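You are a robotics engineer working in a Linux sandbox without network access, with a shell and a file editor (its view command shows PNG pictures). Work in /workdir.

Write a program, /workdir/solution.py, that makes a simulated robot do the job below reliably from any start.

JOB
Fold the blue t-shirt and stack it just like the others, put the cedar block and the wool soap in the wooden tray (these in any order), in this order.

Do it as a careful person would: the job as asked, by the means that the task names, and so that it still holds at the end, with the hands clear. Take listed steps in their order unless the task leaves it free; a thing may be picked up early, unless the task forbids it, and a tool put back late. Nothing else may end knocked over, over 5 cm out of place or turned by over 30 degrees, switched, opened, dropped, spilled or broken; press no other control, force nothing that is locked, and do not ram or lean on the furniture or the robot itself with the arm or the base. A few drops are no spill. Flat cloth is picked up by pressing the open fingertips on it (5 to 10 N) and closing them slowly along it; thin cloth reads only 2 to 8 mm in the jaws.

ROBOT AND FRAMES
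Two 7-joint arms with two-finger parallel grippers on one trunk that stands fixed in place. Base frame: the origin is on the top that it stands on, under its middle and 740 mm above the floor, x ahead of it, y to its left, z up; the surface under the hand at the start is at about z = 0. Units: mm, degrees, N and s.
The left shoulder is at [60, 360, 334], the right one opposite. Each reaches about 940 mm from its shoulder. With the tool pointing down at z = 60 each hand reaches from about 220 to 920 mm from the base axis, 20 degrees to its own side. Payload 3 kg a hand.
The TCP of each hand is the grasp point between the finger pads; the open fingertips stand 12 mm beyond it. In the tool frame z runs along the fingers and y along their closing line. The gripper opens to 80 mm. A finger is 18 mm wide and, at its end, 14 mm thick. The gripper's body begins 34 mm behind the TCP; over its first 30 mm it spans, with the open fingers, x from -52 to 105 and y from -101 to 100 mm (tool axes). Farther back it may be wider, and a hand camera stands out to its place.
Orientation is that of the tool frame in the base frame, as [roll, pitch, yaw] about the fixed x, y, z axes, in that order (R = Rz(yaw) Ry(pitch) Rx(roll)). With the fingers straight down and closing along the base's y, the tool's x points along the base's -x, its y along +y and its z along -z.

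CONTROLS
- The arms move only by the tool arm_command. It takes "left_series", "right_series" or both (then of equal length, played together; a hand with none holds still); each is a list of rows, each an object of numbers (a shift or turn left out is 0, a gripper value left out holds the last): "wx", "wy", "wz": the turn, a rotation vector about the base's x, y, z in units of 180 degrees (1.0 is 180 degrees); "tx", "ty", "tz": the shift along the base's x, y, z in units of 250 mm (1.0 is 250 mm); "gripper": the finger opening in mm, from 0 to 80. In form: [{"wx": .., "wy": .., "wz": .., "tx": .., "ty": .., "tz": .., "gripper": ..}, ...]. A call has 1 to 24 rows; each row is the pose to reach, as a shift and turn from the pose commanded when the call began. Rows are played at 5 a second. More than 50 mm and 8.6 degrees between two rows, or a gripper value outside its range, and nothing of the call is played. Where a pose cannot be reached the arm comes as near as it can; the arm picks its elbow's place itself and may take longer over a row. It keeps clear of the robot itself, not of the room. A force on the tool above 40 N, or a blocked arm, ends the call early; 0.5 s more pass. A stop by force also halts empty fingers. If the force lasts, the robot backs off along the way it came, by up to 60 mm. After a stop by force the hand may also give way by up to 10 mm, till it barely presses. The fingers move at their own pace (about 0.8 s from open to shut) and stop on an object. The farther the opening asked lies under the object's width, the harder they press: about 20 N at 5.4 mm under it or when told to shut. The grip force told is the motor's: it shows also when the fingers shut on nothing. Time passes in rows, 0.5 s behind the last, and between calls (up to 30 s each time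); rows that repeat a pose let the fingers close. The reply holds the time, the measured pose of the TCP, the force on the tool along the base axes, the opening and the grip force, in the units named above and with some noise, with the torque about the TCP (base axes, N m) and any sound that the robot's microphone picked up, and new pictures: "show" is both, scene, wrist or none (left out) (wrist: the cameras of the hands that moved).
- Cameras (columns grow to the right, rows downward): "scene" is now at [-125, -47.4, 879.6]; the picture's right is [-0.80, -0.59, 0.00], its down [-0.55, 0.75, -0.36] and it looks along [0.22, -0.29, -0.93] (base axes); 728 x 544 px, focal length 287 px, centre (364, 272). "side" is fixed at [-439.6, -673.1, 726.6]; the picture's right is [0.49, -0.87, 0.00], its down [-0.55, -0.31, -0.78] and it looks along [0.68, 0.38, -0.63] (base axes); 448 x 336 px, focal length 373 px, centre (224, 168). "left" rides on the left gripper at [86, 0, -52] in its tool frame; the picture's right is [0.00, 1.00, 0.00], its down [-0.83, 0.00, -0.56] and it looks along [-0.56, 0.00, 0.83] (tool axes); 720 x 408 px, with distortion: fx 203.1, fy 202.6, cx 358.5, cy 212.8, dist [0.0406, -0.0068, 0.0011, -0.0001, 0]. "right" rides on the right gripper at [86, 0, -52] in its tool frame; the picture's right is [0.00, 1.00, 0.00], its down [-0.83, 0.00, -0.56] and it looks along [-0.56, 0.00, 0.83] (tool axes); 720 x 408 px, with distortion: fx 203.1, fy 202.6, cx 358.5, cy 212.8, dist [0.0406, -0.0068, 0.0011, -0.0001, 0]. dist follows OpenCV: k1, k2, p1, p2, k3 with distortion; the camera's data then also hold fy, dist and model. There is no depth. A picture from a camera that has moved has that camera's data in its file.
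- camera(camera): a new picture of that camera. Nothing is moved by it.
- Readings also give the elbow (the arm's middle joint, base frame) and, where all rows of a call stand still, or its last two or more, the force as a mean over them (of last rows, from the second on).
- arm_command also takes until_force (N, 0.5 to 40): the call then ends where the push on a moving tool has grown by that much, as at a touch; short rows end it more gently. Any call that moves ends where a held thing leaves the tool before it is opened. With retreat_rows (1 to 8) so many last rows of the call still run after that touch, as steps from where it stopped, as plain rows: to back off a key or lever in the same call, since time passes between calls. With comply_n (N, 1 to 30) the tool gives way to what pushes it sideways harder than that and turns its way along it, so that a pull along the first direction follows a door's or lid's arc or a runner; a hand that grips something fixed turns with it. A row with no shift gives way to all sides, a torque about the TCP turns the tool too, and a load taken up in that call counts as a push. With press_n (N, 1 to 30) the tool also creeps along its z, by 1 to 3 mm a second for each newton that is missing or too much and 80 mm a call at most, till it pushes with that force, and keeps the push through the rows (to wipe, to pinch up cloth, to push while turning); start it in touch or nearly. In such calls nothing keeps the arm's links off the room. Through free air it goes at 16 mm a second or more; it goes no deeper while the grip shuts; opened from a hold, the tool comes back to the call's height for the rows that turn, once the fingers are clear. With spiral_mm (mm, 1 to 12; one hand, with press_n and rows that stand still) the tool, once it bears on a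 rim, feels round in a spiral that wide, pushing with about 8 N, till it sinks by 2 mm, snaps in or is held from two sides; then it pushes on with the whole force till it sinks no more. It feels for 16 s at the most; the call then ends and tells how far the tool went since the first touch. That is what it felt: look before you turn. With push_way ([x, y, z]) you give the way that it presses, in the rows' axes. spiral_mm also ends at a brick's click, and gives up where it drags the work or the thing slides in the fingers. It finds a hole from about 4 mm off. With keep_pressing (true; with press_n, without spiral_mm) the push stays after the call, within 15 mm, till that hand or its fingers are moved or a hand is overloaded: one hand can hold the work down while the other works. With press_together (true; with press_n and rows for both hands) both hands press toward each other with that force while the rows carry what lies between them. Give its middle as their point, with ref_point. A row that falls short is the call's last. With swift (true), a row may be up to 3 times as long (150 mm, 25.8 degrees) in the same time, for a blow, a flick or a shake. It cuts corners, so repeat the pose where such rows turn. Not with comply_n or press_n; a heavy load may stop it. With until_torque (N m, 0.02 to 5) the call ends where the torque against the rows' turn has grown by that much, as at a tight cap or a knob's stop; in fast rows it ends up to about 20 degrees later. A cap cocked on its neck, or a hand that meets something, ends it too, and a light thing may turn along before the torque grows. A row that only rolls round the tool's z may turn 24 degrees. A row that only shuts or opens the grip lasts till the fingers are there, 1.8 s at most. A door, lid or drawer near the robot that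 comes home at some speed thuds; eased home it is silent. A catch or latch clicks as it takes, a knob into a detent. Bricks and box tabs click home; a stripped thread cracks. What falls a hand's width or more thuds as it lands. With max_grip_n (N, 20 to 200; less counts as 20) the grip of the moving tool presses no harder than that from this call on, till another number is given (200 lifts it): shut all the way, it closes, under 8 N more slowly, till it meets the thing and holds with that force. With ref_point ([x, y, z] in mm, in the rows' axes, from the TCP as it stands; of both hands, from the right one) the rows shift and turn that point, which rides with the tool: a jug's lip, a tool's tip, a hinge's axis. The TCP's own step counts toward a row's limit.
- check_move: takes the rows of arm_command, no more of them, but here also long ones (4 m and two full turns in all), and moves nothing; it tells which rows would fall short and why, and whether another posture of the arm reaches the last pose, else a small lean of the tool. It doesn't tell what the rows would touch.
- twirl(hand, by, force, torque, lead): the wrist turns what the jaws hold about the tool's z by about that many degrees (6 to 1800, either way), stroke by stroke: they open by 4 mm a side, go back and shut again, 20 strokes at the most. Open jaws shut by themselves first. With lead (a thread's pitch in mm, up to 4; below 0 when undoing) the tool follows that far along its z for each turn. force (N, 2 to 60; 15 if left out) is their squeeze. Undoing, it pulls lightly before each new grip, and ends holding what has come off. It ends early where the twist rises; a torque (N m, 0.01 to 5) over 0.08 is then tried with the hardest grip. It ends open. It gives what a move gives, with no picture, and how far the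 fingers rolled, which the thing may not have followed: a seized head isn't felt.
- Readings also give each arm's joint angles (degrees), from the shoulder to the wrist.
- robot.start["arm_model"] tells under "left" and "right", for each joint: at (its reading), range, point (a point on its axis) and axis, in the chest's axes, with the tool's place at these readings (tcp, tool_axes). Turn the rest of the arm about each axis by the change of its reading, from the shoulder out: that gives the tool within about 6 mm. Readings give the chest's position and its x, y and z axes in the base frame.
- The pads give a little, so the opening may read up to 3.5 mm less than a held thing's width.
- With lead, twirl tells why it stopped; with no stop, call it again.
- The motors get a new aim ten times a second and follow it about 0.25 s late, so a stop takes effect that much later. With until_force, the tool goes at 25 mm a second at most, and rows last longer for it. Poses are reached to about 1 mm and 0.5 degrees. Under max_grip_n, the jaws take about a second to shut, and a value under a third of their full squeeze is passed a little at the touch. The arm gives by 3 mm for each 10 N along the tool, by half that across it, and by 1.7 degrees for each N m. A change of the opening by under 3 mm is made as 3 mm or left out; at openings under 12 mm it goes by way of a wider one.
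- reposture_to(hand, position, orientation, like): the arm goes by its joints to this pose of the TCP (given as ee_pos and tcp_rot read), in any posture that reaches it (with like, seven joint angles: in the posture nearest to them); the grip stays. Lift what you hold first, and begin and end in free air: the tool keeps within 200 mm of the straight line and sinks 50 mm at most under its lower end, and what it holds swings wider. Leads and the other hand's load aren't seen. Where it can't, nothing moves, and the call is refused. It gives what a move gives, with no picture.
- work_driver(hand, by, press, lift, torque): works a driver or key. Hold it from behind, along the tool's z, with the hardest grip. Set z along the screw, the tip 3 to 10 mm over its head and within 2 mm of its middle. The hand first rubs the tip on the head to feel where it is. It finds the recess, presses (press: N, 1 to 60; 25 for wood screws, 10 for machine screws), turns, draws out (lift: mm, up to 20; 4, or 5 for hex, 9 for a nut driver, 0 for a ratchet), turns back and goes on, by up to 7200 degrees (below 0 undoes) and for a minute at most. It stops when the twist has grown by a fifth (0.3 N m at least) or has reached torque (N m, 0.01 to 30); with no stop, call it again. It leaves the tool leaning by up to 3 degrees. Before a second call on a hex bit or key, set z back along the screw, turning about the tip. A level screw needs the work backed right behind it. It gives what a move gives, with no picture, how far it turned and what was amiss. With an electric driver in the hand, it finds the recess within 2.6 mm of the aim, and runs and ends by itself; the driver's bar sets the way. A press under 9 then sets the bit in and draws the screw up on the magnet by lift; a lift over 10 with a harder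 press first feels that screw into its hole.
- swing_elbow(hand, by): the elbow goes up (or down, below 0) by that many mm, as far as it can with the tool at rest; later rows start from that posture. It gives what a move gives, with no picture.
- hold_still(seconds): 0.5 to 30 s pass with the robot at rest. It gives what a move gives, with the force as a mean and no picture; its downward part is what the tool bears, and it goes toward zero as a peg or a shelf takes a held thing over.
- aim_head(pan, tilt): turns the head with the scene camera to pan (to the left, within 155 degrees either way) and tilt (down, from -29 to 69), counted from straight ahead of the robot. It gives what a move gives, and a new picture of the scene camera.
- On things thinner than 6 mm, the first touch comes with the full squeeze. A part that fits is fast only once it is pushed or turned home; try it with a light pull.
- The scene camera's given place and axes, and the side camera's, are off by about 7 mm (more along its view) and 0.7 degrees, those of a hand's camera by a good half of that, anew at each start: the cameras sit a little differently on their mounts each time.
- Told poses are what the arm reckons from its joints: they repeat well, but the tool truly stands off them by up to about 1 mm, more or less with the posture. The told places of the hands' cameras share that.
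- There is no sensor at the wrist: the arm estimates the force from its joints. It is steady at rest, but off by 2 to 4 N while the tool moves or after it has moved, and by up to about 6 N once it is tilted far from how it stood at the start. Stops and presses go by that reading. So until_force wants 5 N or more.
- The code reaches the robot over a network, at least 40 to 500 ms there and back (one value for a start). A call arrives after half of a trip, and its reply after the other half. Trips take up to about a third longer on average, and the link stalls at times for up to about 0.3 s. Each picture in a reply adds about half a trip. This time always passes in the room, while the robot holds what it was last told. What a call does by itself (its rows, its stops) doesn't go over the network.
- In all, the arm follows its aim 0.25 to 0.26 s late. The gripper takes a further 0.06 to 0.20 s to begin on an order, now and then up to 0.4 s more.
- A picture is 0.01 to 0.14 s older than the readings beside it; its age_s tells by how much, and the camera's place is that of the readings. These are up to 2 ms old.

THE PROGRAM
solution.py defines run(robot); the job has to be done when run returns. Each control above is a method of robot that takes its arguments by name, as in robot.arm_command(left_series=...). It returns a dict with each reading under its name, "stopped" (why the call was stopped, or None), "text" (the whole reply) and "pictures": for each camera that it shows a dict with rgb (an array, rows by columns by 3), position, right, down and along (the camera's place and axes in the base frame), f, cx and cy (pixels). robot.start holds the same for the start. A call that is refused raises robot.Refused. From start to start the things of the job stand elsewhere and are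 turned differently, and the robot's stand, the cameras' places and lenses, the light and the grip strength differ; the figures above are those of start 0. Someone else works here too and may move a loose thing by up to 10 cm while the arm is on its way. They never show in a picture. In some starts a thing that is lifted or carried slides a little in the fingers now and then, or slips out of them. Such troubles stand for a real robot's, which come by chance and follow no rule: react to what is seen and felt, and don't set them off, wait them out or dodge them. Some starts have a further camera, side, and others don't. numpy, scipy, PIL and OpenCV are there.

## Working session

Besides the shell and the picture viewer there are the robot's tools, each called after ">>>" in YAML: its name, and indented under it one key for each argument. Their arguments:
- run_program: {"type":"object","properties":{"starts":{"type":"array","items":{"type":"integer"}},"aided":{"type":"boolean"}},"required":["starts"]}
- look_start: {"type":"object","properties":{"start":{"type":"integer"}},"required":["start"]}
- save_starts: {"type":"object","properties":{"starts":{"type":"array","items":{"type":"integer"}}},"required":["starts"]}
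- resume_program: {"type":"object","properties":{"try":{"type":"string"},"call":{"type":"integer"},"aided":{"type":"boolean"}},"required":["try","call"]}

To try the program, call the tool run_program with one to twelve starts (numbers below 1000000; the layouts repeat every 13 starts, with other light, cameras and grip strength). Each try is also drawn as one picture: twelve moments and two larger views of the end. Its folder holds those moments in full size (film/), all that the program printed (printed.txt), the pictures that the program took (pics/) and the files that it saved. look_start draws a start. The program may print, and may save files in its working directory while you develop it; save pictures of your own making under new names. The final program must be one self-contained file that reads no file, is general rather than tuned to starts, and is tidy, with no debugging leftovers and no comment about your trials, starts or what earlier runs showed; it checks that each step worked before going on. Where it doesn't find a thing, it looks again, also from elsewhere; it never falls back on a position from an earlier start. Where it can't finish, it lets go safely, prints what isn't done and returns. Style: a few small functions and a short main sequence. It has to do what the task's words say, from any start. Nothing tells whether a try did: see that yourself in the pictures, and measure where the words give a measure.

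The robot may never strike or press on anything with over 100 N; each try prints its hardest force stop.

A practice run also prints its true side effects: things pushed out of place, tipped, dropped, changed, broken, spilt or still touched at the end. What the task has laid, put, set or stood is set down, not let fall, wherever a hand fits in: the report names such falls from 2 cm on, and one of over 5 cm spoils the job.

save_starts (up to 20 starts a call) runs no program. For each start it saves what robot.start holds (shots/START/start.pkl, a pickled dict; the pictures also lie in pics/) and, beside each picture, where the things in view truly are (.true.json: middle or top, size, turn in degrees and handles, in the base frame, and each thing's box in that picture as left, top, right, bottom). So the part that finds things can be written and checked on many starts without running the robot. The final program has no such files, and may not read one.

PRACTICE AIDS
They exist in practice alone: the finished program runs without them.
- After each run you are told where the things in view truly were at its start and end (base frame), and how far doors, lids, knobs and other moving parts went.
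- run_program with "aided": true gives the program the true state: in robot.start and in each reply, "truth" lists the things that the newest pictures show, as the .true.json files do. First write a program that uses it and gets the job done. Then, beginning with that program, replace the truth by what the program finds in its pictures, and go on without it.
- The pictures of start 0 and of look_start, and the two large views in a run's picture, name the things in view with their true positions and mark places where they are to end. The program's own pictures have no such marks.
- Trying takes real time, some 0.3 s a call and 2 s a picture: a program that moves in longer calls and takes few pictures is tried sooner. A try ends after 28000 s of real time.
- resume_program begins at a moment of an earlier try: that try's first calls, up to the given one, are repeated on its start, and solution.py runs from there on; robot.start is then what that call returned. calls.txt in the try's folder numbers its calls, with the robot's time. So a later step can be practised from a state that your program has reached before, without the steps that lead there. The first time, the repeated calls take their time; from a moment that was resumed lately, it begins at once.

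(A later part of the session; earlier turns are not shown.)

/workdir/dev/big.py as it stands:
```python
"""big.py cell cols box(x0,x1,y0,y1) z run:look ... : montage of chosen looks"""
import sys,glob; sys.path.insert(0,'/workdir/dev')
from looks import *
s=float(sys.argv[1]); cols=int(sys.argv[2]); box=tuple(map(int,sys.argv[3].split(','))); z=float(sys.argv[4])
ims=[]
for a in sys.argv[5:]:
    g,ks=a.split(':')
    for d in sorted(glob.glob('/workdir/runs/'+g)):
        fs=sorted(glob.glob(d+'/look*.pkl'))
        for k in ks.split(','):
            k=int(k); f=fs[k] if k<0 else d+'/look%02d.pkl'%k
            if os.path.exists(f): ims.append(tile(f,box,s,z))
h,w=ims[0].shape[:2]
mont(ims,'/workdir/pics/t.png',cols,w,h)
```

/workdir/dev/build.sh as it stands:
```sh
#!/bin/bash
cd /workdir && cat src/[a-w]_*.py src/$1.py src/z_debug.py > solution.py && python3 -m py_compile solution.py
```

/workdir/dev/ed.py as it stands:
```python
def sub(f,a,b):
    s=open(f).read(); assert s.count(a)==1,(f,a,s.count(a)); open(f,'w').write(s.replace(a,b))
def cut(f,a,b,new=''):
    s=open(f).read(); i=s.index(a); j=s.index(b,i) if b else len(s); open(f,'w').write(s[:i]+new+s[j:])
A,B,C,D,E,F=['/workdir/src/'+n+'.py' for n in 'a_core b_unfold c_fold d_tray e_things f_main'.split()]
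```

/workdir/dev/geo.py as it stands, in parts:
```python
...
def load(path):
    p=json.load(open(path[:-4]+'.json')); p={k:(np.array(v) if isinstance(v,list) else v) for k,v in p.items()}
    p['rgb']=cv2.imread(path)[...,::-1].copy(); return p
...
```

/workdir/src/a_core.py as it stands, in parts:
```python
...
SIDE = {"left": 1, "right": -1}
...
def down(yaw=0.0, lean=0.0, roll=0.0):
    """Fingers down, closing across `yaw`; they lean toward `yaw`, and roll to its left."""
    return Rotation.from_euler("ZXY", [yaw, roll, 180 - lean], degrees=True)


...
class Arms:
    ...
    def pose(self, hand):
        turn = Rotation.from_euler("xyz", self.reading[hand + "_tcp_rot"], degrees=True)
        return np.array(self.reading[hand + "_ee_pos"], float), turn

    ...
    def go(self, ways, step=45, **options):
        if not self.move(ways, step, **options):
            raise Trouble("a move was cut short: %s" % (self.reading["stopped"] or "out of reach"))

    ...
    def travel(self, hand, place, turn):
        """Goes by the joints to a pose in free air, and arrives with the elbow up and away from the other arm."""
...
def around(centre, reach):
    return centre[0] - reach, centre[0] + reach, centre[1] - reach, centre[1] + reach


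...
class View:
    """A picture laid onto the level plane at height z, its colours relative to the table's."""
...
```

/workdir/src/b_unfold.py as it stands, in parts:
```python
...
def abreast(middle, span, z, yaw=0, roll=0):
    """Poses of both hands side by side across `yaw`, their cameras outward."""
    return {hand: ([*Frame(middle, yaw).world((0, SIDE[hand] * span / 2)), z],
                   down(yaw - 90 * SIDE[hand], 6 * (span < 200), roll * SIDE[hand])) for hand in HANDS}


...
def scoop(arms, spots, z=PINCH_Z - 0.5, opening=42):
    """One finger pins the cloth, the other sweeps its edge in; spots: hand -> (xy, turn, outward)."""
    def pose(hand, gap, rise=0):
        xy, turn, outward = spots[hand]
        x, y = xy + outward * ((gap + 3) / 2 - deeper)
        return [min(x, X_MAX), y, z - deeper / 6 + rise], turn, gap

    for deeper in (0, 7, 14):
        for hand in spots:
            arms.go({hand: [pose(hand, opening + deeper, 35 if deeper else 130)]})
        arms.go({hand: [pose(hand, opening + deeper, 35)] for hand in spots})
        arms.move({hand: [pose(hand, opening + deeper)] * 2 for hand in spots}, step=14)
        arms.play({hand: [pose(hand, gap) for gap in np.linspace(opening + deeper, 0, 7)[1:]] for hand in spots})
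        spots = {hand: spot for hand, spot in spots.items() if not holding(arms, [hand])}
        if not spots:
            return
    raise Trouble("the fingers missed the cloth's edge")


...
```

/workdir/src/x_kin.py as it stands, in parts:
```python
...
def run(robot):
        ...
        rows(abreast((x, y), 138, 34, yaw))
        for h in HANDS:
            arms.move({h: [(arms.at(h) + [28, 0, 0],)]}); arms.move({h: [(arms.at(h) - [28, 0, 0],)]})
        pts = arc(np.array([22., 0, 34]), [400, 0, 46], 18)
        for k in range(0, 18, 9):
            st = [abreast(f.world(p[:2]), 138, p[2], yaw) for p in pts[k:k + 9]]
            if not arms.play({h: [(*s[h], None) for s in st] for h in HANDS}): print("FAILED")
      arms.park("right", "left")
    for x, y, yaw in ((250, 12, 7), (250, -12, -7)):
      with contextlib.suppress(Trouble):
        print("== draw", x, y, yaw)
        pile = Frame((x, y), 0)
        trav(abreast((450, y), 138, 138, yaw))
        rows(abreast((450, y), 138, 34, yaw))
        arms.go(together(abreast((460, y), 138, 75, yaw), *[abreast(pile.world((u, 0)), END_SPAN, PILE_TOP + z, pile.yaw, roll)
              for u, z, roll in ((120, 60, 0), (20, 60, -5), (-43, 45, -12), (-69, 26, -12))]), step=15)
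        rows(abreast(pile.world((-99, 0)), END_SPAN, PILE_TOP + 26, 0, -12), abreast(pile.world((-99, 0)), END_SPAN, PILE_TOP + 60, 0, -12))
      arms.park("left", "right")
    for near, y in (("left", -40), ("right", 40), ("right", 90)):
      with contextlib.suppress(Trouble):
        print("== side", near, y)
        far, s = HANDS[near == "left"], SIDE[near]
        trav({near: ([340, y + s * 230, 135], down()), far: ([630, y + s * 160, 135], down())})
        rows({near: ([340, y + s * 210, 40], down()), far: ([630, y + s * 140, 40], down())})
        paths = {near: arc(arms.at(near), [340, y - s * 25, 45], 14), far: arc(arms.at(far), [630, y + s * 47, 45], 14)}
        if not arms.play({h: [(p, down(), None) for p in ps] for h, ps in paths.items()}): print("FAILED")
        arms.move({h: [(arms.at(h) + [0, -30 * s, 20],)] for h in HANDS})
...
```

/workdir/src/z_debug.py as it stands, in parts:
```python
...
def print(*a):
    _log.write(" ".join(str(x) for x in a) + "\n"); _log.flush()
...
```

```bash
cd /workdir; sed -e 's/ w[0-9.]* f\[[-0-9, ]*\]//g' runs/027_start61/log.txt | grep -v "480, 30\|, 300\]\|, 299\]\|, 301\]"| cut -c1-200
```

```text
== half 225 40 -7
    #1 287 reposture_to  l [232, 109, 135] q[31,-20,34,174,40,22,-70]
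    #2 289 reposture_to  r [216, -29, 135] q[30,-9,40,165,24,18,-36]
    #3 291   l [234, 109, 34] q[25,16,38,168,50,-8,-85] r [217, -29, 34] q[53,17,4,161,-25,-4,-1]
    #4 292   l [263, 108, 35] q[29,15,30,165,47,-4,-86]
    #5 293   l [235, 109, 34] q[25,16,38,168,49,-8,-84]
    #6 294   r [244, -29, 34] q[45,18,7,159,-27,-3,-4]
    #7 295   r [217, -29, 35] q[54,17,3,162,-25,-5,-1]
    #8 298   l [443, 82, 192] q[25,-1,10,143,10,35,-70] r [425, -53, 191] q[4,-1,36,144,9,32,-51]
    #9 302   l [630, 59, 46] q[23,40,4,106,6,33,-76] r [614, -77, 46] q[6,39,20,112,-14,28,-49]
    #10 304   l [632, 60, 160] q[22,28,5,107,5,44,-74] r [614, -77, 160] q[2,26,25,114,-8,39,-52]
== half 225 -40 7
    #13 312 reposture_to  l [217, 29, 135] q[26,-10,44,165,26,18,-38]
    #14 314 reposture_to  r [234, -109, 135] q[31,-19,33,174,39,22,-70]
    #15 316   l [216, 27, 33] q[52,18,3,160,-35,-4,8] r [233, -108, 34] q[26,17,39,168,51,-9,-86]
    #16 317   l [245, 28, 33] q[44,18,7,158,-36,-2,3]
    #17 318   l [217, 28, 34] q[53,17,2,160,-36,-4,8]
    #18 319   r [262, -108, 34] q[30,16,30,165,49,-6,-88]
    #19 320   r [233, -108, 35] q[26,17,39,168,51,-10,-85]
    #20 324   l [426, 52, 191] q[0,-1,39,144,8,32,-50] r [442, -82, 191] q[28,-1,7,144,9,34,-69]
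    #21 327   l [613, 76, 46] q[4,40,22,112,-18,28,-47] r [629, -59, 46] q[24,40,3,106,7,32,-76]
    #22 330   l [613, 76, 161] q[0,27,28,114,-11,40,-50] r [631, -60, 160] q[24,28,4,107,6,43,-74]
== half 225 40 6
    #25 337 reposture_to  l [218, 108, 136] q[18,-27,55,174,57,28,-65]
    #26 340 reposture_to  r [232, -29, 134] q[30,-8,36,163,22,19,-51]
    #27 342   l [218, 108, 34] q[30,16,33,172,30,-12,-52] r [232, -28, 34] q[46,17,12,161,-12,-3,-27]
    #28 343   l [246, 109, 34] q[29,16,29,170,28,-10,-55]
    #29 344   l [218, 109, 34] q[30,16,32,172,29,-13,-51]
    #30 345   r [260, -29, 34] q[40,18,13,158,-14,-1,-30]
    #31 346   r [232, -28, 34] q[46,17,11,161,-13,-3,-27]
    #32 349   l [428, 130, 191] q[-2,-8,35,151,18,33,-66] r [441, -6, 192] q[7,7,35,135,2,35,-56]
    #33 352   l [615, 150, 46] q[-1,36,20,118,-13,26,-57] r [629, 14, 47] q[14,47,21,97,-16,37,-56]
    #34 354   l [616, 150, 160] q[-6,22,26,120,-7,38,-61] r [630, 14, 160] q[10,36,25,98,-12,47,-57]
== half 225 -40 -6
    #37 362 reposture_to  l [232, 28, 135] q[31,-8,35,163,23,19,-51]
    #38 364 reposture_to  r [218, -108, 135] q[19,-26,54,174,56,27,-65]
    #39 366   l [233, 28, 34] q[47,17,11,161,-12,-3,-28] r [218, -109, 34] q[31,15,32,172,28,-12,-51]
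    #40 367   l [260, 29, 34] q[41,18,12,158,-13,-1,-31]
    #41 368   l [233, 29, 34] q[47,17,10,161,-12,-3,-27]
    #42 370   r [246, -109, 34] q[30,15,28,170,26,-9,-54]
    #43 371   r [218, -109, 34] q[31,15,32,172,28,-12,-50]
    #44 374   l [442, 7, 191] q[10,7,32,135,2,35,-56] r [428, -132, 191] q[-6,-9,38,151,18,33,-68]
    #45 378   l [630, -12, 46] q[13,48,21,97,-17,36,-55] r [616, -151, 46] q[-4,37,23,118,-18,27,-54]
    #46 379   l [630, -12, 160] q[10,36,26,98,-13,47,-57] r [615, -151, 160] q[-10,23,31,120,-10,38,-59]
== draw 250 12 7
    #49 387 reposture_to  l [441, 80, 138] q[25,6,10,145,8,24,-54]
    #50 389 reposture_to  r [458, -56, 137] q[20,11,16,139,4,28,-65]
    #51 390   l [442, 81, 34] q[26,24,9,143,5,9,-53] r [458, -57, 34] q[22,27,13,137,0,14,-63]
    #52 398   l [190, 82, 80] ODD [-37,21,80,170,-36,14,-10] r [190, -58, 81] q[35,2,34,165,46,17,-66]
    #53 399   l [182, 82, 74] ODD [-31,18,77,171,-27,10,-16] r [181, -58, 75] q[36,3,35,165,49,16,-66]
    #54 400   l [151, 82, 74] ODD [-28,16,80,174,-26,7,-12] r [151, -58, 75] q[38,2,39,167,56,14,-66]
    #55 401   l [151, 82, 108] ODD [-54,25,102,174,-38,19,-3] r [151, -58, 109] q[38,-9,39,168,52,24,-61]
    #56 403   l [217, 81, 160] ODD [-68,38,110,167,-38,38,-10] r [163, -58, 160] q[40,-22,33,168,45,38,-56]
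== draw 250 -12 -7
    #59 412 reposture_to  l [458, 56, 138] q[21,11,16,139,5,28,-65]
    #60 414 reposture_to  r [442, -80, 137] q[25,7,11,145,7,24,-54]
    #61 416   l [459, 58, 34] q[22,27,13,137,0,14,-64] r [442, -81, 35] q[25,24,10,143,5,9,-54]
    #62 423   l [190, 58, 81] ODD [-37,44,75,162,-70,32,15] r [190, -82, 81] q[38,-1,30,168,51,18,-71]
    #63 424   l [182, 58, 74] ODD [-35,43,73,162,-73,30,18] r [182, -82, 75] q[39,0,31,168,54,17,-72]
    #64 425   l [179, 58, 74] ODD [-34,43,73,162,-73,30,18] r [151, -81, 75] q[43,-1,34,170,62,16,-72]
    SHORT want [[151, 57, 74], [151, -81, 74]] [[-34, 43, 73, 162, -73, 30, 18], [43, -1, 34, 170, 62, 16, -72]]
FAILED
    #65 426   l [179, 58, 74] ODD [-34,43,73,162,-73,30,18] r [151, -82, 107] q[42,-12,34,172,54,25,-63]
    SHORT want [[151, 57, 108], [151, -81, 108]] [[-34, 43, 73, 162, -73, 30, 18], [42, -12, 34, 172, 54, 25, -63]]
FAILED
    #66 428   l [180, 58, 84] ODD [-42,62,78,162,-82,50,22] r [218, -81, 139] q[35,-15,26,167,38,33,-63]
    SHORT want [[179, 58, 160], [218, -82, 160]] [[-42, 62, 78, 162, -82, 50, 22], [35, -15, 26, 167, 38, 33, -63]]
== side left -40
    #69 437 reposture_to  l [341, 190, 135] q[-7,-17,46,168,27,26,13]
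    #70 440 reposture_to  r [630, 121, 135] q[40,48,0,75,0,57,40]
    #71 442   l [339, 170, 40] q[-3,15,24,161,-50,8,70] r [631, 100, 41] q[39,55,0,78,0,47,39]
    #72 446   l [340, -64, 45] q[14,34,38,131,-45,28,88] r [630, 6, 45] q[33,45,0,95,0,39,32]
    #73 448   l [340, -94, 64] q[15,34,40,127,-41,32,87] r [630, -22, 65] q[31,41,0,100,0,39,30]
    #74 450   l [340, -95, 160] q[4,22,54,130,-27,41,77] r [630, -23, 161] q[31,31,0,101,0,48,30]
== side right 40
    #77 459 reposture_to  r [341, -190, 135] q[-7,-17,46,168,27,27,13]
    #78 462 reposture_to  l [630, -119, 135] q[40,48,0,75,0,57,40]
    #79 465   l [630, -101, 40] q[39,55,0,78,0,47,39] r [339, -170, 40] q[-3,15,25,161,-49,8,70]
    #80 469   l [630, -8, 45] q[33,46,0,95,1,39,32] r [339, 65, 45] q[14,33,37,131,-45,28,88]
    #81 470   l [630, 22, 65] q[31,41,0,100,1,39,30] r [339, 95, 65] q[15,34,40,128,-42,32,87]
    #82 471   l [630, 22, 159] q[31,31,-1,101,1,48,30] r [339, 94, 159] q[4,22,54,130,-27,40,78]
== side right 90
    #85 480 reposture_to  r [339, -140, 135] q[-1,-11,44,164,17,25,26]
    #86 483 reposture_to  l [630, -70, 135] q[39,42,-2,86,2,52,36]
    #87 484   l [629, -50, 41] q[38,50,-2,88,2,42,34] r [341, -119, 40] q[11,16,21,157,-37,9,68]
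    #88 488   l [629, 44, 45] q[32,42,-3,102,3,36,27] r [341, 116, 45] q[26,35,31,124,-36,30,84]
    #89 490   l [629, 73, 65] q[30,38,-3,107,3,36,25] r [341, 144, 65] q[28,36,32,119,-33,34,83]
    #90 492   l [630, 73, 160] q[30,27,-4,107,2,46,26] r [341, 145, 160] q[20,25,42,120,-24,43,77]
```

```bash
cd /workdir && python3 - <<'E'
exec(open('dev/ed.py').read())
sub(B,'down(yaw - 90 * SIDE[hand], 6 * (span < 200), roll * SIDE[hand])','down(yaw - 90 * SIDE[hand], 0, roll * SIDE[hand])')
sub(B,'''    for deeper in (0, 7, 14):
        for hand in spots:
            arms.go({hand: [pose(hand, opening + deeper, 35 if deeper else 130)]})
        arms.go({hand: [pose(hand, opening + deeper, 35)] for hand in spots})
''','''    for deeper in (0, 7, 14):
        for hand in () if deeper else spots:
            arms.travel(hand, *pose(hand, opening, 120)[:2])
        arms.go({hand: [pose(hand, opening + deeper, 35)] * 2 for hand in spots})
''')
s=open('src/x_kin.py').read()
s=s[:s.index('    for near, y in')].replace('((250, 12, 7), (250, -12, -7))','((250, 12, 7), (250, -12, -7), (270, 12, -6), (270, -12, 6), (240, 0, 0))')
open('src/x_kin.py','w').write(s)
E
dev/build.sh x_kin
```

```text
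(no output)
```

>>> resume_program:
  try: "020_start61"
  call: 109

```text
start 61: the program ran to its end; ended at 512 s after 96 calls; force stops 0; side effects: none; picture: runs/028_start61/film.png
truly, at the start (base frame, mm): blue tie-dyed t-shirt middle [172.0, -134.0, 32.0], its own corners (two of the hem, then the upper outer ends) [[251.0, -129.0, 1.0], [179.0, -139.0, 1.0], [123.0, -36.0, 1.0], [227.0, -211.0, 1.0]], the middle of its top edge [88.0, -112.0, 5.0], 21% lying open; cedar block middle [289.0, -445.0, 10.0], turned -101.0 degrees; market tray top [107.0, -632.0, 6.0], turned -90.0 degrees; wool soap middle [377.0, -483.0, 10.0], turned -63.0 degrees; folded teal t-shirt middle [103.0, -596.0, 37.0], turned -90.0 degrees; folded purple t-shirt middle [111.0, -595.0, 16.0], turned -91.0 degrees
truly, at the end (base frame, mm): blue tie-dyed t-shirt middle [425.0, 5.0, 8.0], its own corners (two of the hem, then the upper outer ends) [[635.0, 17.0, 7.0], [623.0, -44.0, 7.0], [311.0, 44.0, 29.0], [336.0, -33.0, 14.0]], the middle of its top edge [227.0, 12.0, 2.0], 52% lying open; cedar block middle [289.0, -445.0, 10.0], turned -101.0 degrees; market tray top [107.0, -632.0, 6.0], turned -90.0 degrees; wool soap middle [377.0, -483.0, 10.0], turned -63.0 degrees; folded teal t-shirt middle [103.0, -596.0, 37.0], turned -90.0 degrees; folded purple t-shirt middle [111.0, -595.0, 16.0], turned -91.0 degrees
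```

```bash
cd /workdir; sed -e 's/ w[0-9.]* f\[[-0-9, ]*\]//g' runs/028_start61/log.txt | grep -v "480, 30\|, 300\]\|, 299\]\|, 301\]"| cut -c1-200
```

```text
== half 225 40 -7
    #1 287 reposture_to  l [234, 108, 135] q[23,-20,42,172,31,27,-62]
    #2 290 reposture_to  r [216, -28, 135] q[51,-7,15,162,5,24,-21]
    #3 292   l [233, 108, 34] q[27,14,14,164,-60,4,3] r [218, -29, 34] q[55,16,5,159,-16,5,-7]
    #4 293   l [261, 108, 33] q[21,15,17,162,-55,5,-5]
    #5 294   l [233, 109, 34] q[27,14,13,164,-61,4,3]
    #6 295   r [246, -29, 34] q[50,17,6,157,-16,6,-11]
    #7 296   r [217, -29, 34] q[55,16,5,159,-17,5,-6]
    #8 300   l [442, 82, 191] q[-11,0,47,142,0,38,-61] r [426, -54, 191] q[32,1,8,141,0,38,-43]
    #9 303   l [630, 59, 46] q[2,45,27,103,-31,39,-50] r [614, -77, 46] q[27,38,0,110,0,32,-56]
    #10 306   l [630, 60, 160] q[-6,34,38,105,-27,50,-53] r [615, -78, 159] q[26,25,1,111,0,44,-56]
== half 225 -40 7
    #13 314 reposture_to  l [216, 29, 135] q[52,-7,14,162,4,25,-21]
    #14 317 reposture_to  r [234, -108, 135] q[23,-20,42,172,30,27,-62]
    #15 319   l [217, 29, 34] q[56,16,5,159,-15,5,-7] r [233, -109, 34] q[24,14,16,164,-61,4,3]
    #16 320   l [245, 29, 34] q[51,17,6,157,-15,7,-11]
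    #17 321   l [217, 28, 34] q[56,16,5,159,-15,5,-7]
    #18 322   r [261, -109, 33] q[18,15,19,162,-55,6,-5]
    #19 323   r [233, -108, 34] q[24,14,16,164,-60,4,3]
    #20 327   l [426, 53, 191] q[33,1,7,141,0,38,-43] r [440, -82, 192] q[-15,0,51,142,0,38,-61]
    #21 330   l [614, 77, 45] q[27,38,0,110,0,32,-56] r [629, -59, 46] q[0,46,29,103,-33,40,-49]
    #22 332   l [615, 77, 160] q[26,25,1,111,-1,44,-56] r [630, -60, 160] q[-4,34,36,104,-25,50,-54]
== half 225 40 6
    #25 340 reposture_to  l [218, 109, 135] q[30,-21,36,174,28,26,-45]
    #26 343 reposture_to  r [233, -29, 134] q[51,-6,12,161,2,25,-35]
    #27 345   l [218, 107, 34] q[37,13,6,166,-57,2,16] r [232, -29, 34] q[55,16,5,158,-13,6,-24]
    #28 346   l [246, 108, 34] q[30,14,11,164,-52,3,8]
    #29 348   l [218, 108, 34] q[37,13,6,166,-57,2,16]
    #30 349   r [260, -29, 34] q[51,17,5,156,-9,7,-31]
    #31 350   r [232, -28, 35] q[56,16,4,158,-10,6,-26]
    #32 354   l [427, 130, 191] q[18,-6,14,149,3,37,-54] r [441, -6, 192] q[37,7,6,133,0,40,-53]
    #33 359   l [614, 150, 46] ODD [145,-59,-121,111,-67,53,-24] r [629, 14, 47] q[32,46,1,94,0,40,-63]
    #34 362   l [615, 150, 160] ODD [138,-51,-109,113,-57,61,-29] r [630, 13, 161] q[32,34,2,96,-1,50,-62]
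== half 225 -40 -6
    #37 373 reposture_to  l [232, 28, 134] q[50,-6,13,161,3,25,-36]
    #38 375 reposture_to  r [218, -108, 134] q[30,-21,37,173,29,26,-45]
    #39 378   l [232, 29, 35] q[54,16,5,158,-14,6,-24] r [218, -109, 34] q[36,13,7,166,-58,2,17]
    #40 379   l [260, 29, 34] q[51,17,5,156,-10,7,-30]
    #41 380   l [232, 29, 34] q[56,16,4,158,-11,6,-25]
    #42 381   r [246, -110, 34] q[28,14,12,164,-52,3,8]
    #43 382   r [217, -109, 35] q[36,13,7,166,-58,2,17]
    #44 386   l [441, 7, 191] q[32,7,10,133,-2,40,-52] r [427, -131, 192] q[-4,-7,36,149,7,37,-57]
    #45 389   l [630, -13, 47] q[28,46,6,94,-7,40,-59] r [616, -151, 46] q[-3,37,23,115,-26,32,-46]
    #46 391   l [630, -13, 160] q[22,35,12,96,-9,51,-57] r [615, -151, 161] q[-8,24,30,117,-17,43,-52]
== draw 250 12 7
    #49 399 reposture_to  l [441, 80, 138] q[-5,10,40,142,-13,30,-38]
    #50 401 reposture_to  r [459, -56, 138] q[7,13,30,137,-12,32,-51]
    #51 403   l [442, 81, 34] q[6,27,25,139,-34,20,-23] r [458, -57, 34] q[14,28,19,134,-26,20,-41]
    #52 408   l [190, 82, 80] q[10,-2,56,167,34,22,-56] r [189, -58, 80] q[21,2,45,164,26,21,-49]
    #53 410   l [181, 81, 74] q[10,0,57,168,33,20,-54] r [180, -58, 74] q[22,4,46,165,26,19,-48]
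    #54 411   l [152, 82, 74] q[14,-2,60,169,42,20,-56] r [151, -58, 74] q[24,2,50,166,33,18,-48]
    #55 412   l [151, 82, 108] q[28,-14,48,170,46,31,-56] r [151, -58, 108] q[26,-10,50,166,41,30,-53]
    #56 414   l [217, 81, 161] q[21,-21,40,164,35,44,-59] r [163, -58, 160] q[28,-24,45,165,41,44,-54]
== draw 250 -12 -7
    #59 421 reposture_to  l [459, 57, 138] q[7,13,29,137,-11,32,-52]
    #60 424 reposture_to  r [442, -81, 138] q[-6,10,40,143,-12,30,-38]
    #61 426   l [458, 56, 34] q[15,28,19,134,-26,21,-41] r [442, -80, 34] q[7,27,24,139,-34,20,-22]
    #62 433   l [190, 56, 81] ODD [-28,25,77,162,-39,25,-3] r [189, -80, 81] q[10,-2,57,167,34,22,-56]
    #63 434   l [181, 56, 75] ODD [-24,24,74,163,-40,23,-2] r [181, -80, 74] q[10,1,57,167,32,20,-54]
    #64 435   l [150, 56, 75] ODD [-22,23,75,165,-39,20,2] r [151, -80, 74] q[14,-1,61,169,41,19,-55]
    #65 436   l [151, 56, 108] ODD [-40,29,94,166,-41,30,4] r [151, -80, 108] q[17,-17,61,168,52,34,-61]
    #66 438   l [163, 56, 160] ODD [-54,39,109,165,-40,44,4] r [217, -80, 160] q[11,-24,51,163,41,48,-64]
== draw 270 12 -6
    #69 447 reposture_to  l [457, 80, 138] q[0,11,34,140,-12,32,-52]
    #70 450 reposture_to  r [443, -57, 138] q[5,11,32,140,-11,31,-38]
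    #71 451   l [457, 81, 34] q[9,28,21,137,-29,19,-40] r [443, -56, 34] q[15,28,20,136,-28,20,-25]
    #72 458   l [201, 81, 74] q[14,2,49,166,29,20,-55] r [202, -56, 74] q[14,6,49,163,19,20,-46]
    #73 459   l [171, 82, 74] q[17,0,52,168,37,20,-56] r [172, -57, 74] q[16,4,53,165,26,19,-46]
    #74 461   l [171, 82, 108] q[45,-10,24,169,34,28,-53] r [171, -56, 108] q[15,-9,58,164,40,31,-55]
    #75 462   l [217, 82, 160] q[40,-18,20,165,26,41,-53] r [171, -56, 160] q[20,-25,51,164,44,46,-56]
== draw 270 -12 6
    #78 470 reposture_to  l [443, 57, 138] q[5,11,33,140,-11,31,-37]
    #79 472 reposture_to  r [457, -79, 138] q[0,11,34,140,-12,32,-52]
    #80 475   l [442, 56, 34] q[14,28,20,136,-28,20,-25] r [457, -82, 34] q[9,28,21,137,-30,19,-40]
    #81 480   l [201, 57, 74] q[13,6,50,163,18,20,-45] r [201, -82, 74] q[15,2,48,166,28,20,-54]
    #82 481   l [171, 57, 74] q[14,4,54,165,25,19,-45] r [171, -83, 74] q[18,0,52,168,37,19,-55]
    #83 483   l [170, 56, 108] q[35,-7,36,165,33,28,-50] r [171, -82, 108] q[21,-13,51,168,44,31,-59]
    #84 485   l [170, 56, 160] q[37,-20,34,165,34,42,-49] r [217, -82, 160] q[16,-23,46,164,38,46,-62]
== draw 240 0 0
    #87 492 reposture_to  l [449, 68, 138] q[5,11,31,140,-11,31,-45]
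    #88 494 reposture_to  r [450, -69, 138] q[5,11,30,140,-11,32,-45]
    #89 496   l [450, 69, 34] q[13,27,20,137,-27,19,-34] r [450, -68, 34] q[13,27,20,137,-27,19,-34]
    #90 501   l [188, 70, 87] q[20,-2,47,166,33,24,-55] r [188, -69, 87] q[21,-2,47,166,33,23,-54]
    #91 502   l [172, 70, 75] q[21,2,48,166,33,20,-52] r [170, -70, 74] q[22,2,48,167,33,19,-52]
    #92 504   l [141, 70, 75] q[25,0,52,168,41,19,-53] r [141, -69, 74] q[25,0,52,168,40,18,-52]
    #93 505   l [142, 69, 109] q[31,-12,47,168,45,30,-54] r [140, -69, 108] q[28,-13,51,168,47,30,-55]
    #94 507   l [194, 70, 161] q[39,-19,25,165,30,41,-51] r [193, -70, 161] q[22,-23,45,164,40,45,-58]
```

```bash
cd /workdir && cat > dev/t4.py <<'E'
import sys,glob,pickle; sys.path.insert(0,'/workdir/dev')
exec(''.join(open(f).read() for f in sorted(glob.glob('/workdir/src/[a-w]_*.py'))))
np.set_printoptions(precision=2,suppress=True,linewidth=200)
for s,ks in ((65,(58,59)),(66,(95,96)),(67,(78,79)),(68,(31,32)),(69,(30,31))):
  for k in ks:
    d=pickle.load(open('/workdir/runs/024_start%d/look%02d.pkl'%(s,k),'rb'))
    t={x['name']:x for x in d['truth']}
    if 'wool soap' not in t: print(s,k,list(t)); continue
    c=np.array(t['wool soap']['middle'][:2])
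    v=View(d['pic'],24,around(c,12),1.5)
    a=np.dstack([v.red,v.green,v.blue]).reshape(-1,3)
    o=np.argsort(a[:,1])
    print(s,k,c,'soap',a[o[int(.8*len(o))]],a[o[int(.3*len(o))]], end=' ')
    v=View(d['pic'],6,around(c+(-45,-10),8),1.5); print('floor',np.median(np.dstack([v.red,v.green,v.blue]).reshape(-1,3),axis=0),end=' ')
    v=View(d['pic'],70,around(np.array(t['blue tie-dyed t-shirt']['middle'][:2]),60),1.5); a=np.dstack([v.red,v.green,v.blue]).reshape(-1,3);o=np.argsort(a[:,1]); print('shirt',a[o[len(o)//3]],'print',a[o[int(.95*len(o))]])
E
python3 dev/t4.py
```

```text
Traceback (most recent call last):
  File "/workdir/dev/t4.py", line 9, in <module>
    c=np.array(t['wool soap']['middle'][:2])
               ~~~~~~~~~~~~~~^^^^^^^^^^
KeyError: 'middle'
```

```bash
cd /workdir && python3 - <<'E'
import pickle
d=pickle.load(open('/workdir/runs/024_start69/look31.pkl','rb'))
for x in d['truth']: print(x)
E
```

```text
{'name': 'blue tie-dyed t-shirt', 'centre': [94.0, -597.0, 59.0], 'corners': [[-3.0, -502.0, 65.0], [-6.0, -683.0, 66.0], [195.0, -691.0, 61.0], [199.0, -498.0, 56.0]], 'top_z': 77.0, 'own_corners': [[182.0, -565.0, 62.0], [182.0, -632.0, 62.0], [73.0, -672.0, 59.0], [132.0, -585.0, 55.0]], 'lies_open': 0.29, 'neck': [211.0, -597.0, 49.0]}
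{'name': 'cedar block', 'centre': [57.0, -732.0, 16.0], 'size': [50.0, 30.0, 20.0], 'yaw': 179.0, 'tilt': 0, 'foot_top_z': [6.0, 26.0]}
{'name': 'market tray', 'top': [103.0, -630.0, 6.0], 'size': [288.0, 258.0], 'yaw': -90.0}
{'name': 'wool soap', 'centre': [593.0, -700.0, 10.0], 'size': [56.0, 36.0, 20.0], 'yaw': -93.0, 'tilt': 0, 'foot_top_z': [0.0, 20.0]}
{'name': 'folded teal t-shirt', 'centre': [99.0, -594.0, 37.0], 'size': [189.0, 229.0, 21.0], 'yaw': -90.0, 'tilt': 0, 'foot_top_z': [27.0, 48.0]}
{'name': 'wooden tray', 'centre': [103.0, -630.0, 11.0], 'size': [300.0, 270.0, 22.0], 'yaw': -90.0, 'tilt': 0, 'foot_top_z': [0.0, 22.0]}
{'name': 'folded purple t-shirt', 'centre': [107.0, -593.0, 16.0], 'size': [189.0, 229.0, 21.0], 'yaw': -91.0, 'tilt': 0, 'foot_top_z': [4.0, 28.0]}
```

```bash
cd /workdir && sed -i "s/\['middle'\]/['centre']/g; s/(68,(31,32)),(69,(30,31))/(68,(35,36)),(69,(34,35))/" dev/t4.py && python3 dev/t4.py
cat > dev/ev.py <<'E'
"""ev.py glob: blue shirt against the teal one in the last looks that show both"""
import sys,glob,pickle,numpy as np
for d in sorted(glob.glob('/workdir/runs/'+sys.argv[1])):
    fs=sorted(glob.glob(d+'/look*.pkl'))
    for f in (fs[::-1] if len(sys.argv)<3 else [d+'/look%02d.pkl'%int(k) for k in sys.argv[2:]]):
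        t={x['name']:x for x in pickle.load(open(f,'rb'))['truth'] or []}
        if 'blue tie-dyed t-shirt' in t and 'folded teal t-shirt' in t:
            b,p=t['blue tie-dyed t-shirt'],t['folded teal t-shirt']; a=np.radians(p['yaw']+90); R=np.array([[np.cos(a),np.sin(a)],[-np.sin(a),np.cos(a)]])
            loc=lambda q:np.round((np.array(q)[...,:2]-p['centre'][:2])@R.T).astype(int).tolist()
            print(d[-11:],f[-6:-4],'teal',p['size'][:2],p['yaw'],'corners',loc(b['corners']),'neck',loc(b['neck']),'own',loc(b['own_corners']),'top',b['top_z'])
            if len(sys.argv)<3: break
E
python3 dev/ev.py '024*'; python3 dev/ev.py '024*64' 37 57 76
```

```text
65 58 [ 155. -730.] soap [0.79 0.88 1.01] [0.66 0.73 0.8 ] floor [0.61 0.55 0.46] shirt [0.28 0.4  0.8 ] print [0.77 0.87 1.15]
65 59 [ 155. -730.] soap [0.83 0.93 1.06] [0.65 0.72 0.79] floor [0.64 0.57 0.48] shirt [0.3  0.41 0.82] print [0.81 0.91 1.19]
66 95 [ 178. -727.] soap [0.76 0.83 0.94] [0.62 0.69 0.76] floor [0.57 0.51 0.44] shirt [0.27 0.38 0.82] print [0.78 0.87 1.15]
66 96 [ 178. -727.] soap [0.79 0.88 1.02] [0.59 0.65 0.71] floor [0.62 0.54 0.47] shirt [0.29 0.39 0.85] print [0.82 0.92 1.19]
67 78 [ 163. -732.] soap [0.77 0.84 0.94] [0.6  0.66 0.73] floor [0.62 0.55 0.46] shirt [0.26 0.37 0.81] print [0.68 0.78 1.09]
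67 79 [ 163. -732.] soap [0.8  0.89 1.02] [0.59 0.65 0.72] floor [0.65 0.58 0.5 ] shirt [0.27 0.38 0.83] print [0.76 0.85 1.1 ]
68 35 [ 162. -727.] soap [0.63 0.7  0.78] [0.49 0.53 0.56] floor [0.41 0.35 0.27] shirt [0.26 0.36 0.75] print [0.71 0.8  1.04]
68 36 [ 162. -727.] soap [0.64 0.71 0.78] [0.37 0.51 0.66] floor [0.47 0.41 0.33] shirt [0.28 0.38 0.78] print [0.75 0.83 1.02]
69 34 [ 146. -736.] soap [0.75 0.86 1.03] [0.63 0.69 0.76] floor [0.56 0.5  0.42] shirt [0.28 0.39 0.82] print [0.76 0.87 1.19]
69 35 [ 146. -736.] soap [0.81 0.91 1.05] [0.61 0.67 0.72] floor [0.57 0.5  0.42] shirt [0.3  0.4  0.82] print [0.81 0.9  1.15]
024_start64 99 teal [189.0, 229.0] -89.0 corners [[221, 719], [354, 420], [516, 354], [518, 848]] neck [324, 468] own [[299, 639], [497, 855], [218, 708], [516, 354]] top 28.0
024_start65 59 teal [189.0, 229.0] -90.0 corners [[-98, -90], [109, -93], [101, 100], [-100, 97]] neck [106, -5] own [[82, 38], [97, -38], [-28, -31], [4, 37]] top 80.0
024_start66 96 teal [189.0, 229.0] -91.0 corners [[-90, 101], [-87, -89], [100, -78], [106, 101]] neck [115, 1] own [[81, 37], [81, -27], [-18, -100], [50, 26]] top 88.0
024_start67 79 teal [189.0, 229.0] -109.0 corners [[-87, -88], [107, -87], [110, 88], [-99, 93]] neck [112, 18] own [[95, 7], [95, -42], [-3, -50], [-1, -8]] top 82.0
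024_start68 38 teal [189.0, 229.0] -90.0 corners [[-93, -87], [119, -96], [120, 88], [-80, 98]] neck [122, -27] own [[108, 23], [111, -31], [-24, -23], [4, 73]] top 91.0
024_start69 40 teal [189.0, 229.0] -90.0 corners [[-102, 92], [-105, -88], [96, -97], [100, 96]] neck [112, -3] own [[83, 29], [83, -38], [-26, -78], [33, 9]] top 76.0
024_start64 37 teal [189.0, 229.0] -89.0 corners [[-97, 106], [-100, -80], [84, -83], [110, 98]] neck [103, 8] own [[77, 16], [61, -28], [-24, -50], [-9, 10]] top 82.0
024_start64 57 teal [189.0, 229.0] -89.0 corners [[-100, 107], [-103, -76], [93, -64], [91, 105]] neck [104, 28] own [[68, 27], [70, -37], [-29, -23], [-34, 66]] top 88.0
024_start64 76 teal [189.0, 229.0] -88.0 corners [[-89, 110], [-91, -84], [94, -71], [95, 103]] neck [113, 19] own [[42, 25], [80, -14], [-5, -79], [-46, 57]] top 87.0
```

```bash
cd /workdir && python3 dev/ev.py '024*67' 20 22 23 24 25 | cut -c1-120; grep -A16 "^> lift_off" runs/024_start6[467]/log.txt | grep -E "#|lift" | grep -v "reposture\|LOOK" | cut -c6-150 | head -60; python3 dev/ev.py '024*64' 37 39 40 57 59 76 78 | cut -c1-60
```

```text
024_start67 20 teal [189.0, 229.0] -89.0 corners [[185, 104], [195, -90], [387, -71], [374, 107]] neck [394, 14] own [[3
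024_start67 22 teal [189.0, 229.0] -95.0 corners [[-100, -21], [97, -58], [121, 129], [-62, 137]] neck [122, 39] own [[1
024_start67 23 teal [189.0, 229.0] -95.0 corners [[-100, -21], [97, -58], [121, 129], [-62, 137]] neck [122, 39] own [[1
024_start67 24 teal [189.0, 229.0] -95.0 corners [[47, 315], [128, 292], [230, 373], [55, 438]] neck [185, 374] own [[71
024_start67 25 teal [189.0, 229.0] -96.0 corners [[130, 914], [275, 936], [310, 978], [131, 1036]] neck [265, 976] own [
024_start64/log.txt:> lift_off  Frame<centre=[264, -30] yaw=1 axes=[[1, 0], [0, 1]]> 
024_start64/log.txt-    #407 930   l [431, 480, 300] w80.0 f[1, 0, 1]
024_start64/log.txt-    #411 940   l [263, 8, 114] w70.0 f[1, 0, 2]
024_start64/log.txt-    #412 942   l [264, 7, 78] w70.0 f[1, 0, 2]
024_start64/log.txt-    #413 947   l [264, 7, 78] w3.4 f[1, 0, 2]
024_start64/log.txt-    #414 951   l [430, 331, 560] w3.4 f[1, 0, 0]
024_start64/log.txt:> lift_off  Frame<centre=[267, -28] yaw=1 axes=[[1, 0], [0, 1]]> 
024_start64/log.txt-    #632 1479   l [430, 480, 300] w80.0 f[0, 1, 1]
024_start64/log.txt-    #636 1489   l [266, 9, 113] w69.9 f[0, 0, 2]
024_start64/log.txt-    #637 1491   l [265, 10, 78] w69.9 f[0, 1, 2]
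024_start64/log.txt-    #638 1497   l [266, 10, 78] w2.5 f[0, 1, 1]
024_start64/log.txt-    #639 1501   l [430, 330, 560] w2.5 f[-1, 0, 0]
024_start64/log.txt:> lift_off  Frame<centre=[267, -31] yaw=1 axes=[[1, 0], [0, 1]]> 
024_start64/log.txt-    #841 2001   l [430, 479, 300] w80.0 f[1, 1, 0]
024_start64/log.txt-    #845 2011   l [265, 6, 113] w70.0 f[1, 1, 2]
024_start64/log.txt-    #846 2012   l [266, 6, 78] w70.0 f[0, 1, 2]
024_start64/log.txt-    #847 2018   l [266, 6, 78] w0.1 f[0, 1, 1]
024_start64/log.txt-    #848 2020   l [266, 6, 88] w70.2 f[2, 1, 1]
024_start64/log.txt-    #849 2021   l [266, 6, 68] w70.3 f[-1, 4, 23]
024_start64/log.txt-    #850 2024   l [265, 6, 64] w4.2 f[0, 0, 12]
024_start64/log.txt-    #851 2029   l [430, 330, 560] w4.0 f[0, 1, 1]
024_start66/log.txt:> lift_off  Frame<centre=[273, -31] yaw=0 axes=[[1, 0], [0, 1]]> 
024_start66/log.txt-    #214 497   l [430, 480, 300] w79.7 f[1, 0, -1]
024_start66/log.txt-    #218 507   l [316, 30, 114] w69.8 f[1, 0, 0]
024_start66/log.txt-    #219 508   l [316, 30, 79] w69.8 f[2, 0, -1]
024_start66/log.txt-    #220 511   l [316, 30, 79] w4.5 f[2, 0, -1]
024_start66/log.txt-    #221 515   l [430, 330, 560] w4.5 f[1, -1, -1]
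024_start67/log.txt:> lift_off  Frame<centre=[268, -41] yaw=0 axes=[[1, 0], [0, 1]]> 
024_start67/log.txt-    #213 478   l [430, 480, 300] w80.0 f[-1, 0, 1]
024_start67/log.txt-    #217 488   l [295, 10, 113] w70.0 f[-2, 0, 0]
024_start67/log.txt-    #218 490   l [295, 10, 78] w70.0 f[-1, -3, 1]
024_start67/log.txt-    #219 492   l [295, 10, 78] w3.2 f[-1, -3, 1]
024_start67/log.txt-    #220 496   l [430, 330, 559] w3.2 f[-1, 1, -1]
024_start64 37 teal [189.0, 229.0] -89.0 corners [[-97, 106]
024_start64 39 teal [189.0, 229.0] -89.0 corners [[88, 327],
024_start64 40 teal [189.0, 229.0] -90.0 corners [[222, 933]
024_start64 57 teal [189.0, 229.0] -89.0 corners [[-100, 107
024_start64 59 teal [189.0, 229.0] -89.0 corners [[74, 340],
024_start64 76 teal [189.0, 229.0] -88.0 corners [[-89, 110]
024_start64 78 teal [189.0, 229.0] -88.0 corners [[82, 334],
```

```bash
cd /workdir && python3 dev/ev.py '024*67' 45 46 47 48 49 50 51 52 53 | cut -c1-130; sed -n '/^LOOK 48/,/^LOOK 49/p' runs/024_start67/log.txt | cut -c1-170;  python3 dev/big.py 1 4 130,430,-180,160 50 '024*67:47,49' '024*66:64,66'
```

```text
024_start67 45 teal [189.0, 229.0] -96.0 corners [[242, 725], [282, 548], [463, 583], [439, 753]] neck [469, 680] own [[439, 671],
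024_start67 46 teal [189.0, 229.0] -96.0 corners [[242, 725], [282, 548], [463, 583], [439, 753]] neck [469, 680] own [[439, 671],
024_start67 47 teal [189.0, 229.0] -95.0 corners [[157, 128], [195, -50], [376, -18], [355, 153]] neck [384, 79] own [[354, 70], [
024_start67 48 teal [189.0, 229.0] -95.0 corners [[157, 128], [195, -50], [376, -18], [355, 153]] neck [384, 79] own [[354, 70], [
024_start67 49 teal [189.0, 229.0] -95.0 corners [[-89, -88], [107, -89], [110, 88], [-99, 92]] neck [111, 18] own [[93, 7], [93, 
024_start67 50 teal [189.0, 229.0] -95.0 corners [[-89, -88], [107, -89], [110, 88], [-99, 92]] neck [111, 18] own [[93, 7], [93, 
024_start67 51 teal [189.0, 229.0] -95.0 corners [[-90, -87], [106, -89], [111, 87], [-98, 93]] neck [111, 17] own [[93, 6], [93, 
024_start67 52 teal [189.0, 229.0] -95.0 corners [[-90, -87], [106, -89], [111, 87], [-98, 93]] neck [111, 17] own [[93, 6], [93, 
024_start67 53 teal [189.0, 229.0] -95.0 corners [[-90, -87], [106, -89], [111, 87], [-98, 93]] neck [111, 17] own [[93, 6], [93, 
LOOK 48 #513 [([[629, 11, 12], [631, -38, 7], [536, -50, 15], [531, -3, 5]], [659, 17, 8], 50.0)]
    #514 1186 reposture_to  l [430, 480, 300] w79.6 f[0, 0, 0]
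  layout Frame<centre=[654, 7] yaw=5.15 axes=[[1, 0], [0, 1]]> len 214 widths [185, 189, 185, 184, 181] print 4300.0 sleeves [-199, 91] [-193, -88]
< see_packet Layout<shirt=Shirt<centre=[551, -2] print_area=4300> frame=Frame<centre=[654, 7] yaw=5.15 axes=[[1, 0], [0, 1]]> length=214>
> draw_onto  Layout<shirt=Shirt<centre=[551, -2] print_area=4300> frame=Frame<centre=[654, 7] yaw=5.15 axes=[[1, 0], [0, 1]]> length=214> Frame<centre=[269, -27] yaw=0 ax
> scoop  {left:((465,59),R,[-1, 0]),right:((477,-78.5),R,[-1, 0])} 18 46 
    #515 1189   l [440, 57, 148] w45.6 f[-1, 0, 0]
    #516 1192   r [452, -81, 148] w45.6 f[-1, -2, -2]
    #517 1194   l [440, 57, 53] w45.6 f[-2, -1, 1] r [452, -80, 52] w45.6 f[-1, -2, -1]
    #518 1195   l [441, 57, 21] w45.6 f[-3, 0, 9] r [454, -81, 20] w45.6 f[-1, -2, 5]
    #519 1197   l [464, 58, 21] w8.8 f[-5, -1, 9] r [476, -78, 22] w6.6 f[-5, -3, 10]
    #520 1202   l [208, 43, 80] w8.0 f[0, -3, 2] r [208, -96, 80] w5.2 f[-1, -2, 1]
    #521 1204   l [199, 43, 75] w8.2 f[0, -2, 3] r [200, -96, 75] w5.4 f[1, -3, 2]
    #522 1205   l [169, 42, 108] w38.4 f[-1, 0, -1] r [169, -96, 107] w35.6 f[0, -2, -2]
    #523 1207   l [169, 42, 160] w38.4 f[-1, -2, 1] r [242, -94, 160] w35.6 f[-1, -2, 1]
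    #524 1210 reposture_to  l [430, 479, 300] w38.4 f[-2, -1, 1]
    #525 1212 reposture_to  r [431, -480, 300] w35.6 f[-1, -2, -2]
> see_tray  [268, -46] 
    #526 1215   r [430, -480, 300] w80.0 f[1, -2, -1]
    #527 1218 reposture_to  r [328, -46, 330] w80.0 f[-1, -2, -1]
LOOK 49 #528 [([[363, -29, 62], [359, -78, 53], [262, -77, 58], [268, -35, 53]], [382, -20, 58], 84.0)]
```

View /workdir/pics/t.png

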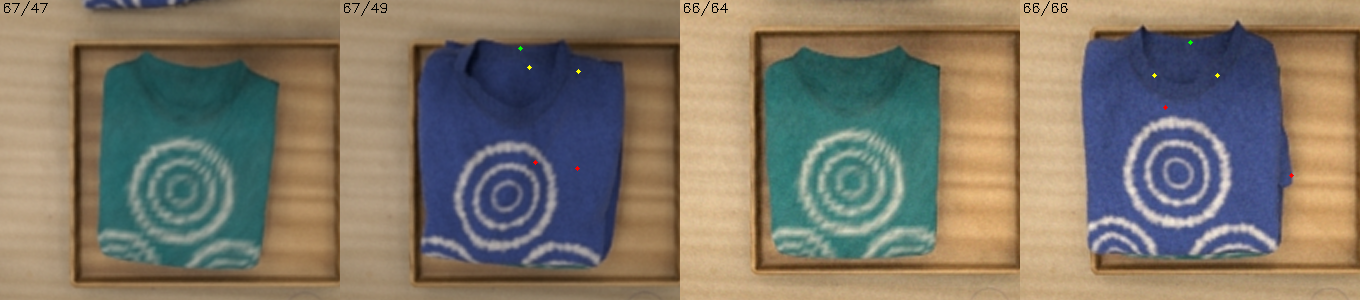

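```bash
cd /workdir && python3 dev/ev.py '024*67' 54 55 56 57 58 59 60 61 62 63 64 65 66 2>&1| cut -c1-50; sed -n '/^LOOK 57/,/^LOOK 63/p' runs/024_start67/log.txt | cut -c1-150 | grep -v "^[<>] \(things_in pic\|see_tray  \)"
```

```text
024_start67 56 teal [189.0, 229.0] -95.0 corners [
024_start67 57 teal [189.0, 229.0] -95.0 corners [
024_start67 58 teal [189.0, 229.0] -95.0 corners [
024_start67 59 teal [189.0, 229.0] -95.0 corners [
024_start67 62 teal [189.0, 229.0] -112.0 corners 
024_start67 63 teal [189.0, 229.0] -112.0 corners 
024_start67 64 teal [189.0, 229.0] -112.0 corners 
024_start67 65 teal [189.0, 229.0] -112.0 corners 
024_start67 66 teal [189.0, 229.0] -112.0 corners 
LOOK 57 #572 [([[213, -613, 62], [209, -662, 54], [112, -660, 58], [118, -618, 53]], [232, -604, 57], 83.0)]
< things_in {cedar block:Frame<centre=[73, -728] yaw=5 axes=[[1, 0], [0, 1]]>,wool soap:Frame<centre=[181, -493] yaw=110 axes=[[0, 1], [-1, 0]]>}
< see_in_tray (Frame<centre=[118, -629] yaw=0 axes=[[1, 0], [0, 1]]>,{cedar block:[-46, -100]})
> put_in_tray  wool soap [117, -630] 
> see_in_tray  [117, -630] 
    #573 1328   r [430, -480, 300] w80.0 f[0, -2, -1]
    #574 1329 reposture_to  r [430, -480, 300] w80.0 f[-2, -2, -2]
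    #575 1331 reposture_to  r [176, -630, 330] w80.0 f[-2, -2, -1]
LOOK 58 #576 [([[213, -613, 62], [209, -662, 54], [112, -660, 58], [118, -618, 53]], [232, -604, 57], 83.0)]
< see_tray (Frame<centre=[119, -628] yaw=0 axes=[[1, 0], [0, 1]]>,pic)
    #577 1338 reposture_to  r [188, -679, 220] w80.0 f[-2, -1, 0]
LOOK 59 #578 [([[213, -613, 62], [209, -662, 54], [112, -660, 58], [118, -618, 53]], [232, -604, 57], 83.0)]
< things_in {cedar block:Frame<centre=[73, -726] yaw=0 axes=[[1, 0], [0, 1]]>,wool soap:Frame<centre=[181, -492] yaw=110 axes=[[0, 1], [-1, 0]]>}
< see_in_tray (Frame<centre=[119, -628] yaw=0 axes=[[1, 0], [0, 1]]>,{cedar block:[-46, -98]})
> pick  wool soap (590,-700) 10 
    #579 1341   r [430, -481, 300] w80.0 f[-2, -2, -1]
    #580 1343 reposture_to  r [430, -479, 300] w80.0 f[-1, -3, 0]
    #581 1346 reposture_to  r [590, -700, 260] w80.0 f[-1, -3, -1]
LOOK 60 #582 [([[213, -613, 62], [209, -662, 54], [112, -660, 58], [118, -618, 53]], [232, -604, 57], 83.0)]
< things_in {wool soap:Frame<centre=[590, -698] yaw=90 axes=[[0, 1], [-1, 0]]>}
    #583 1347 reposture_to  r [590, -697, 130] w80.0 f[-1, -2, -1]
LOOK 61 #584 [([[213, -613, 62], [209, -662, 54], [112, -660, 58], [118, -618, 53]], [232, -604, 57], 83.0)]
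< things_in {wool soap:Frame<centre=[592, -696] yaw=90 axes=[[0, 1], [-1, 0]]>}
    #585 1349   r [592, -696, 50] w80.0 f[0, -2, -2]
    #586 1351   r [592, -696, 20] w80.0 f[-1, 0, 0]
    #587 1352   r [592, -696, 20] w55.6 f[-1, 0, 0]
< pick -10
> carry  ([469, -628],[369, -728],[163, -728]) R 6 
    #588 1358   r [277, -728, 51] w55.6 f[-1, -2, -1]
    #589 1359   r [162, -728, 51] w55.6 f[-2, -1, 0]
    #590 1361  STOP(stopped in row 3 (right hand): the force on the tool changed by as much as was asked; the commanded pose now l) r [163, -728, 26] 
    #591 1362   r [163, -728, 26] w71.6 f[0, -2, -2]
    #592 1364   r [164, -729, 150] w71.6 f[-2, -3, 0]
< carry True
> see_in_tray  [117, -630] 
    #593 1368   r [429, -481, 299] w71.6 f[-1, -1, -2]
    #594 1371 reposture_to  r [431, -480, 300] w71.6 f[-2, -1, -1]
    #595 1372   r [431, -480, 300] w80.0 f[-2, -1, -1]
    #596 1374 reposture_to  r [176, -630, 330] w80.0 f[-1, -2, -1]
LOOK 62 #597 [([[187, -618, 62], [168, -664, 54], [75, -634, 58], [93, -596, 53]], [207, -615, 57], 82.0)]
< see_tray (Frame<centre=[117, -628] yaw=0 axes=[[1, 0], [0, 1]]>,pic)
    #598 1381 reposture_to  r [187, -678, 220] w80.0 f[-2, -3, 0]
LOOK 63 #599 [([[187, -618, 62], [168, -664, 54], [75, -634, 58], [93, -596, 53]], [207, -615, 57], 82.0)]
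```

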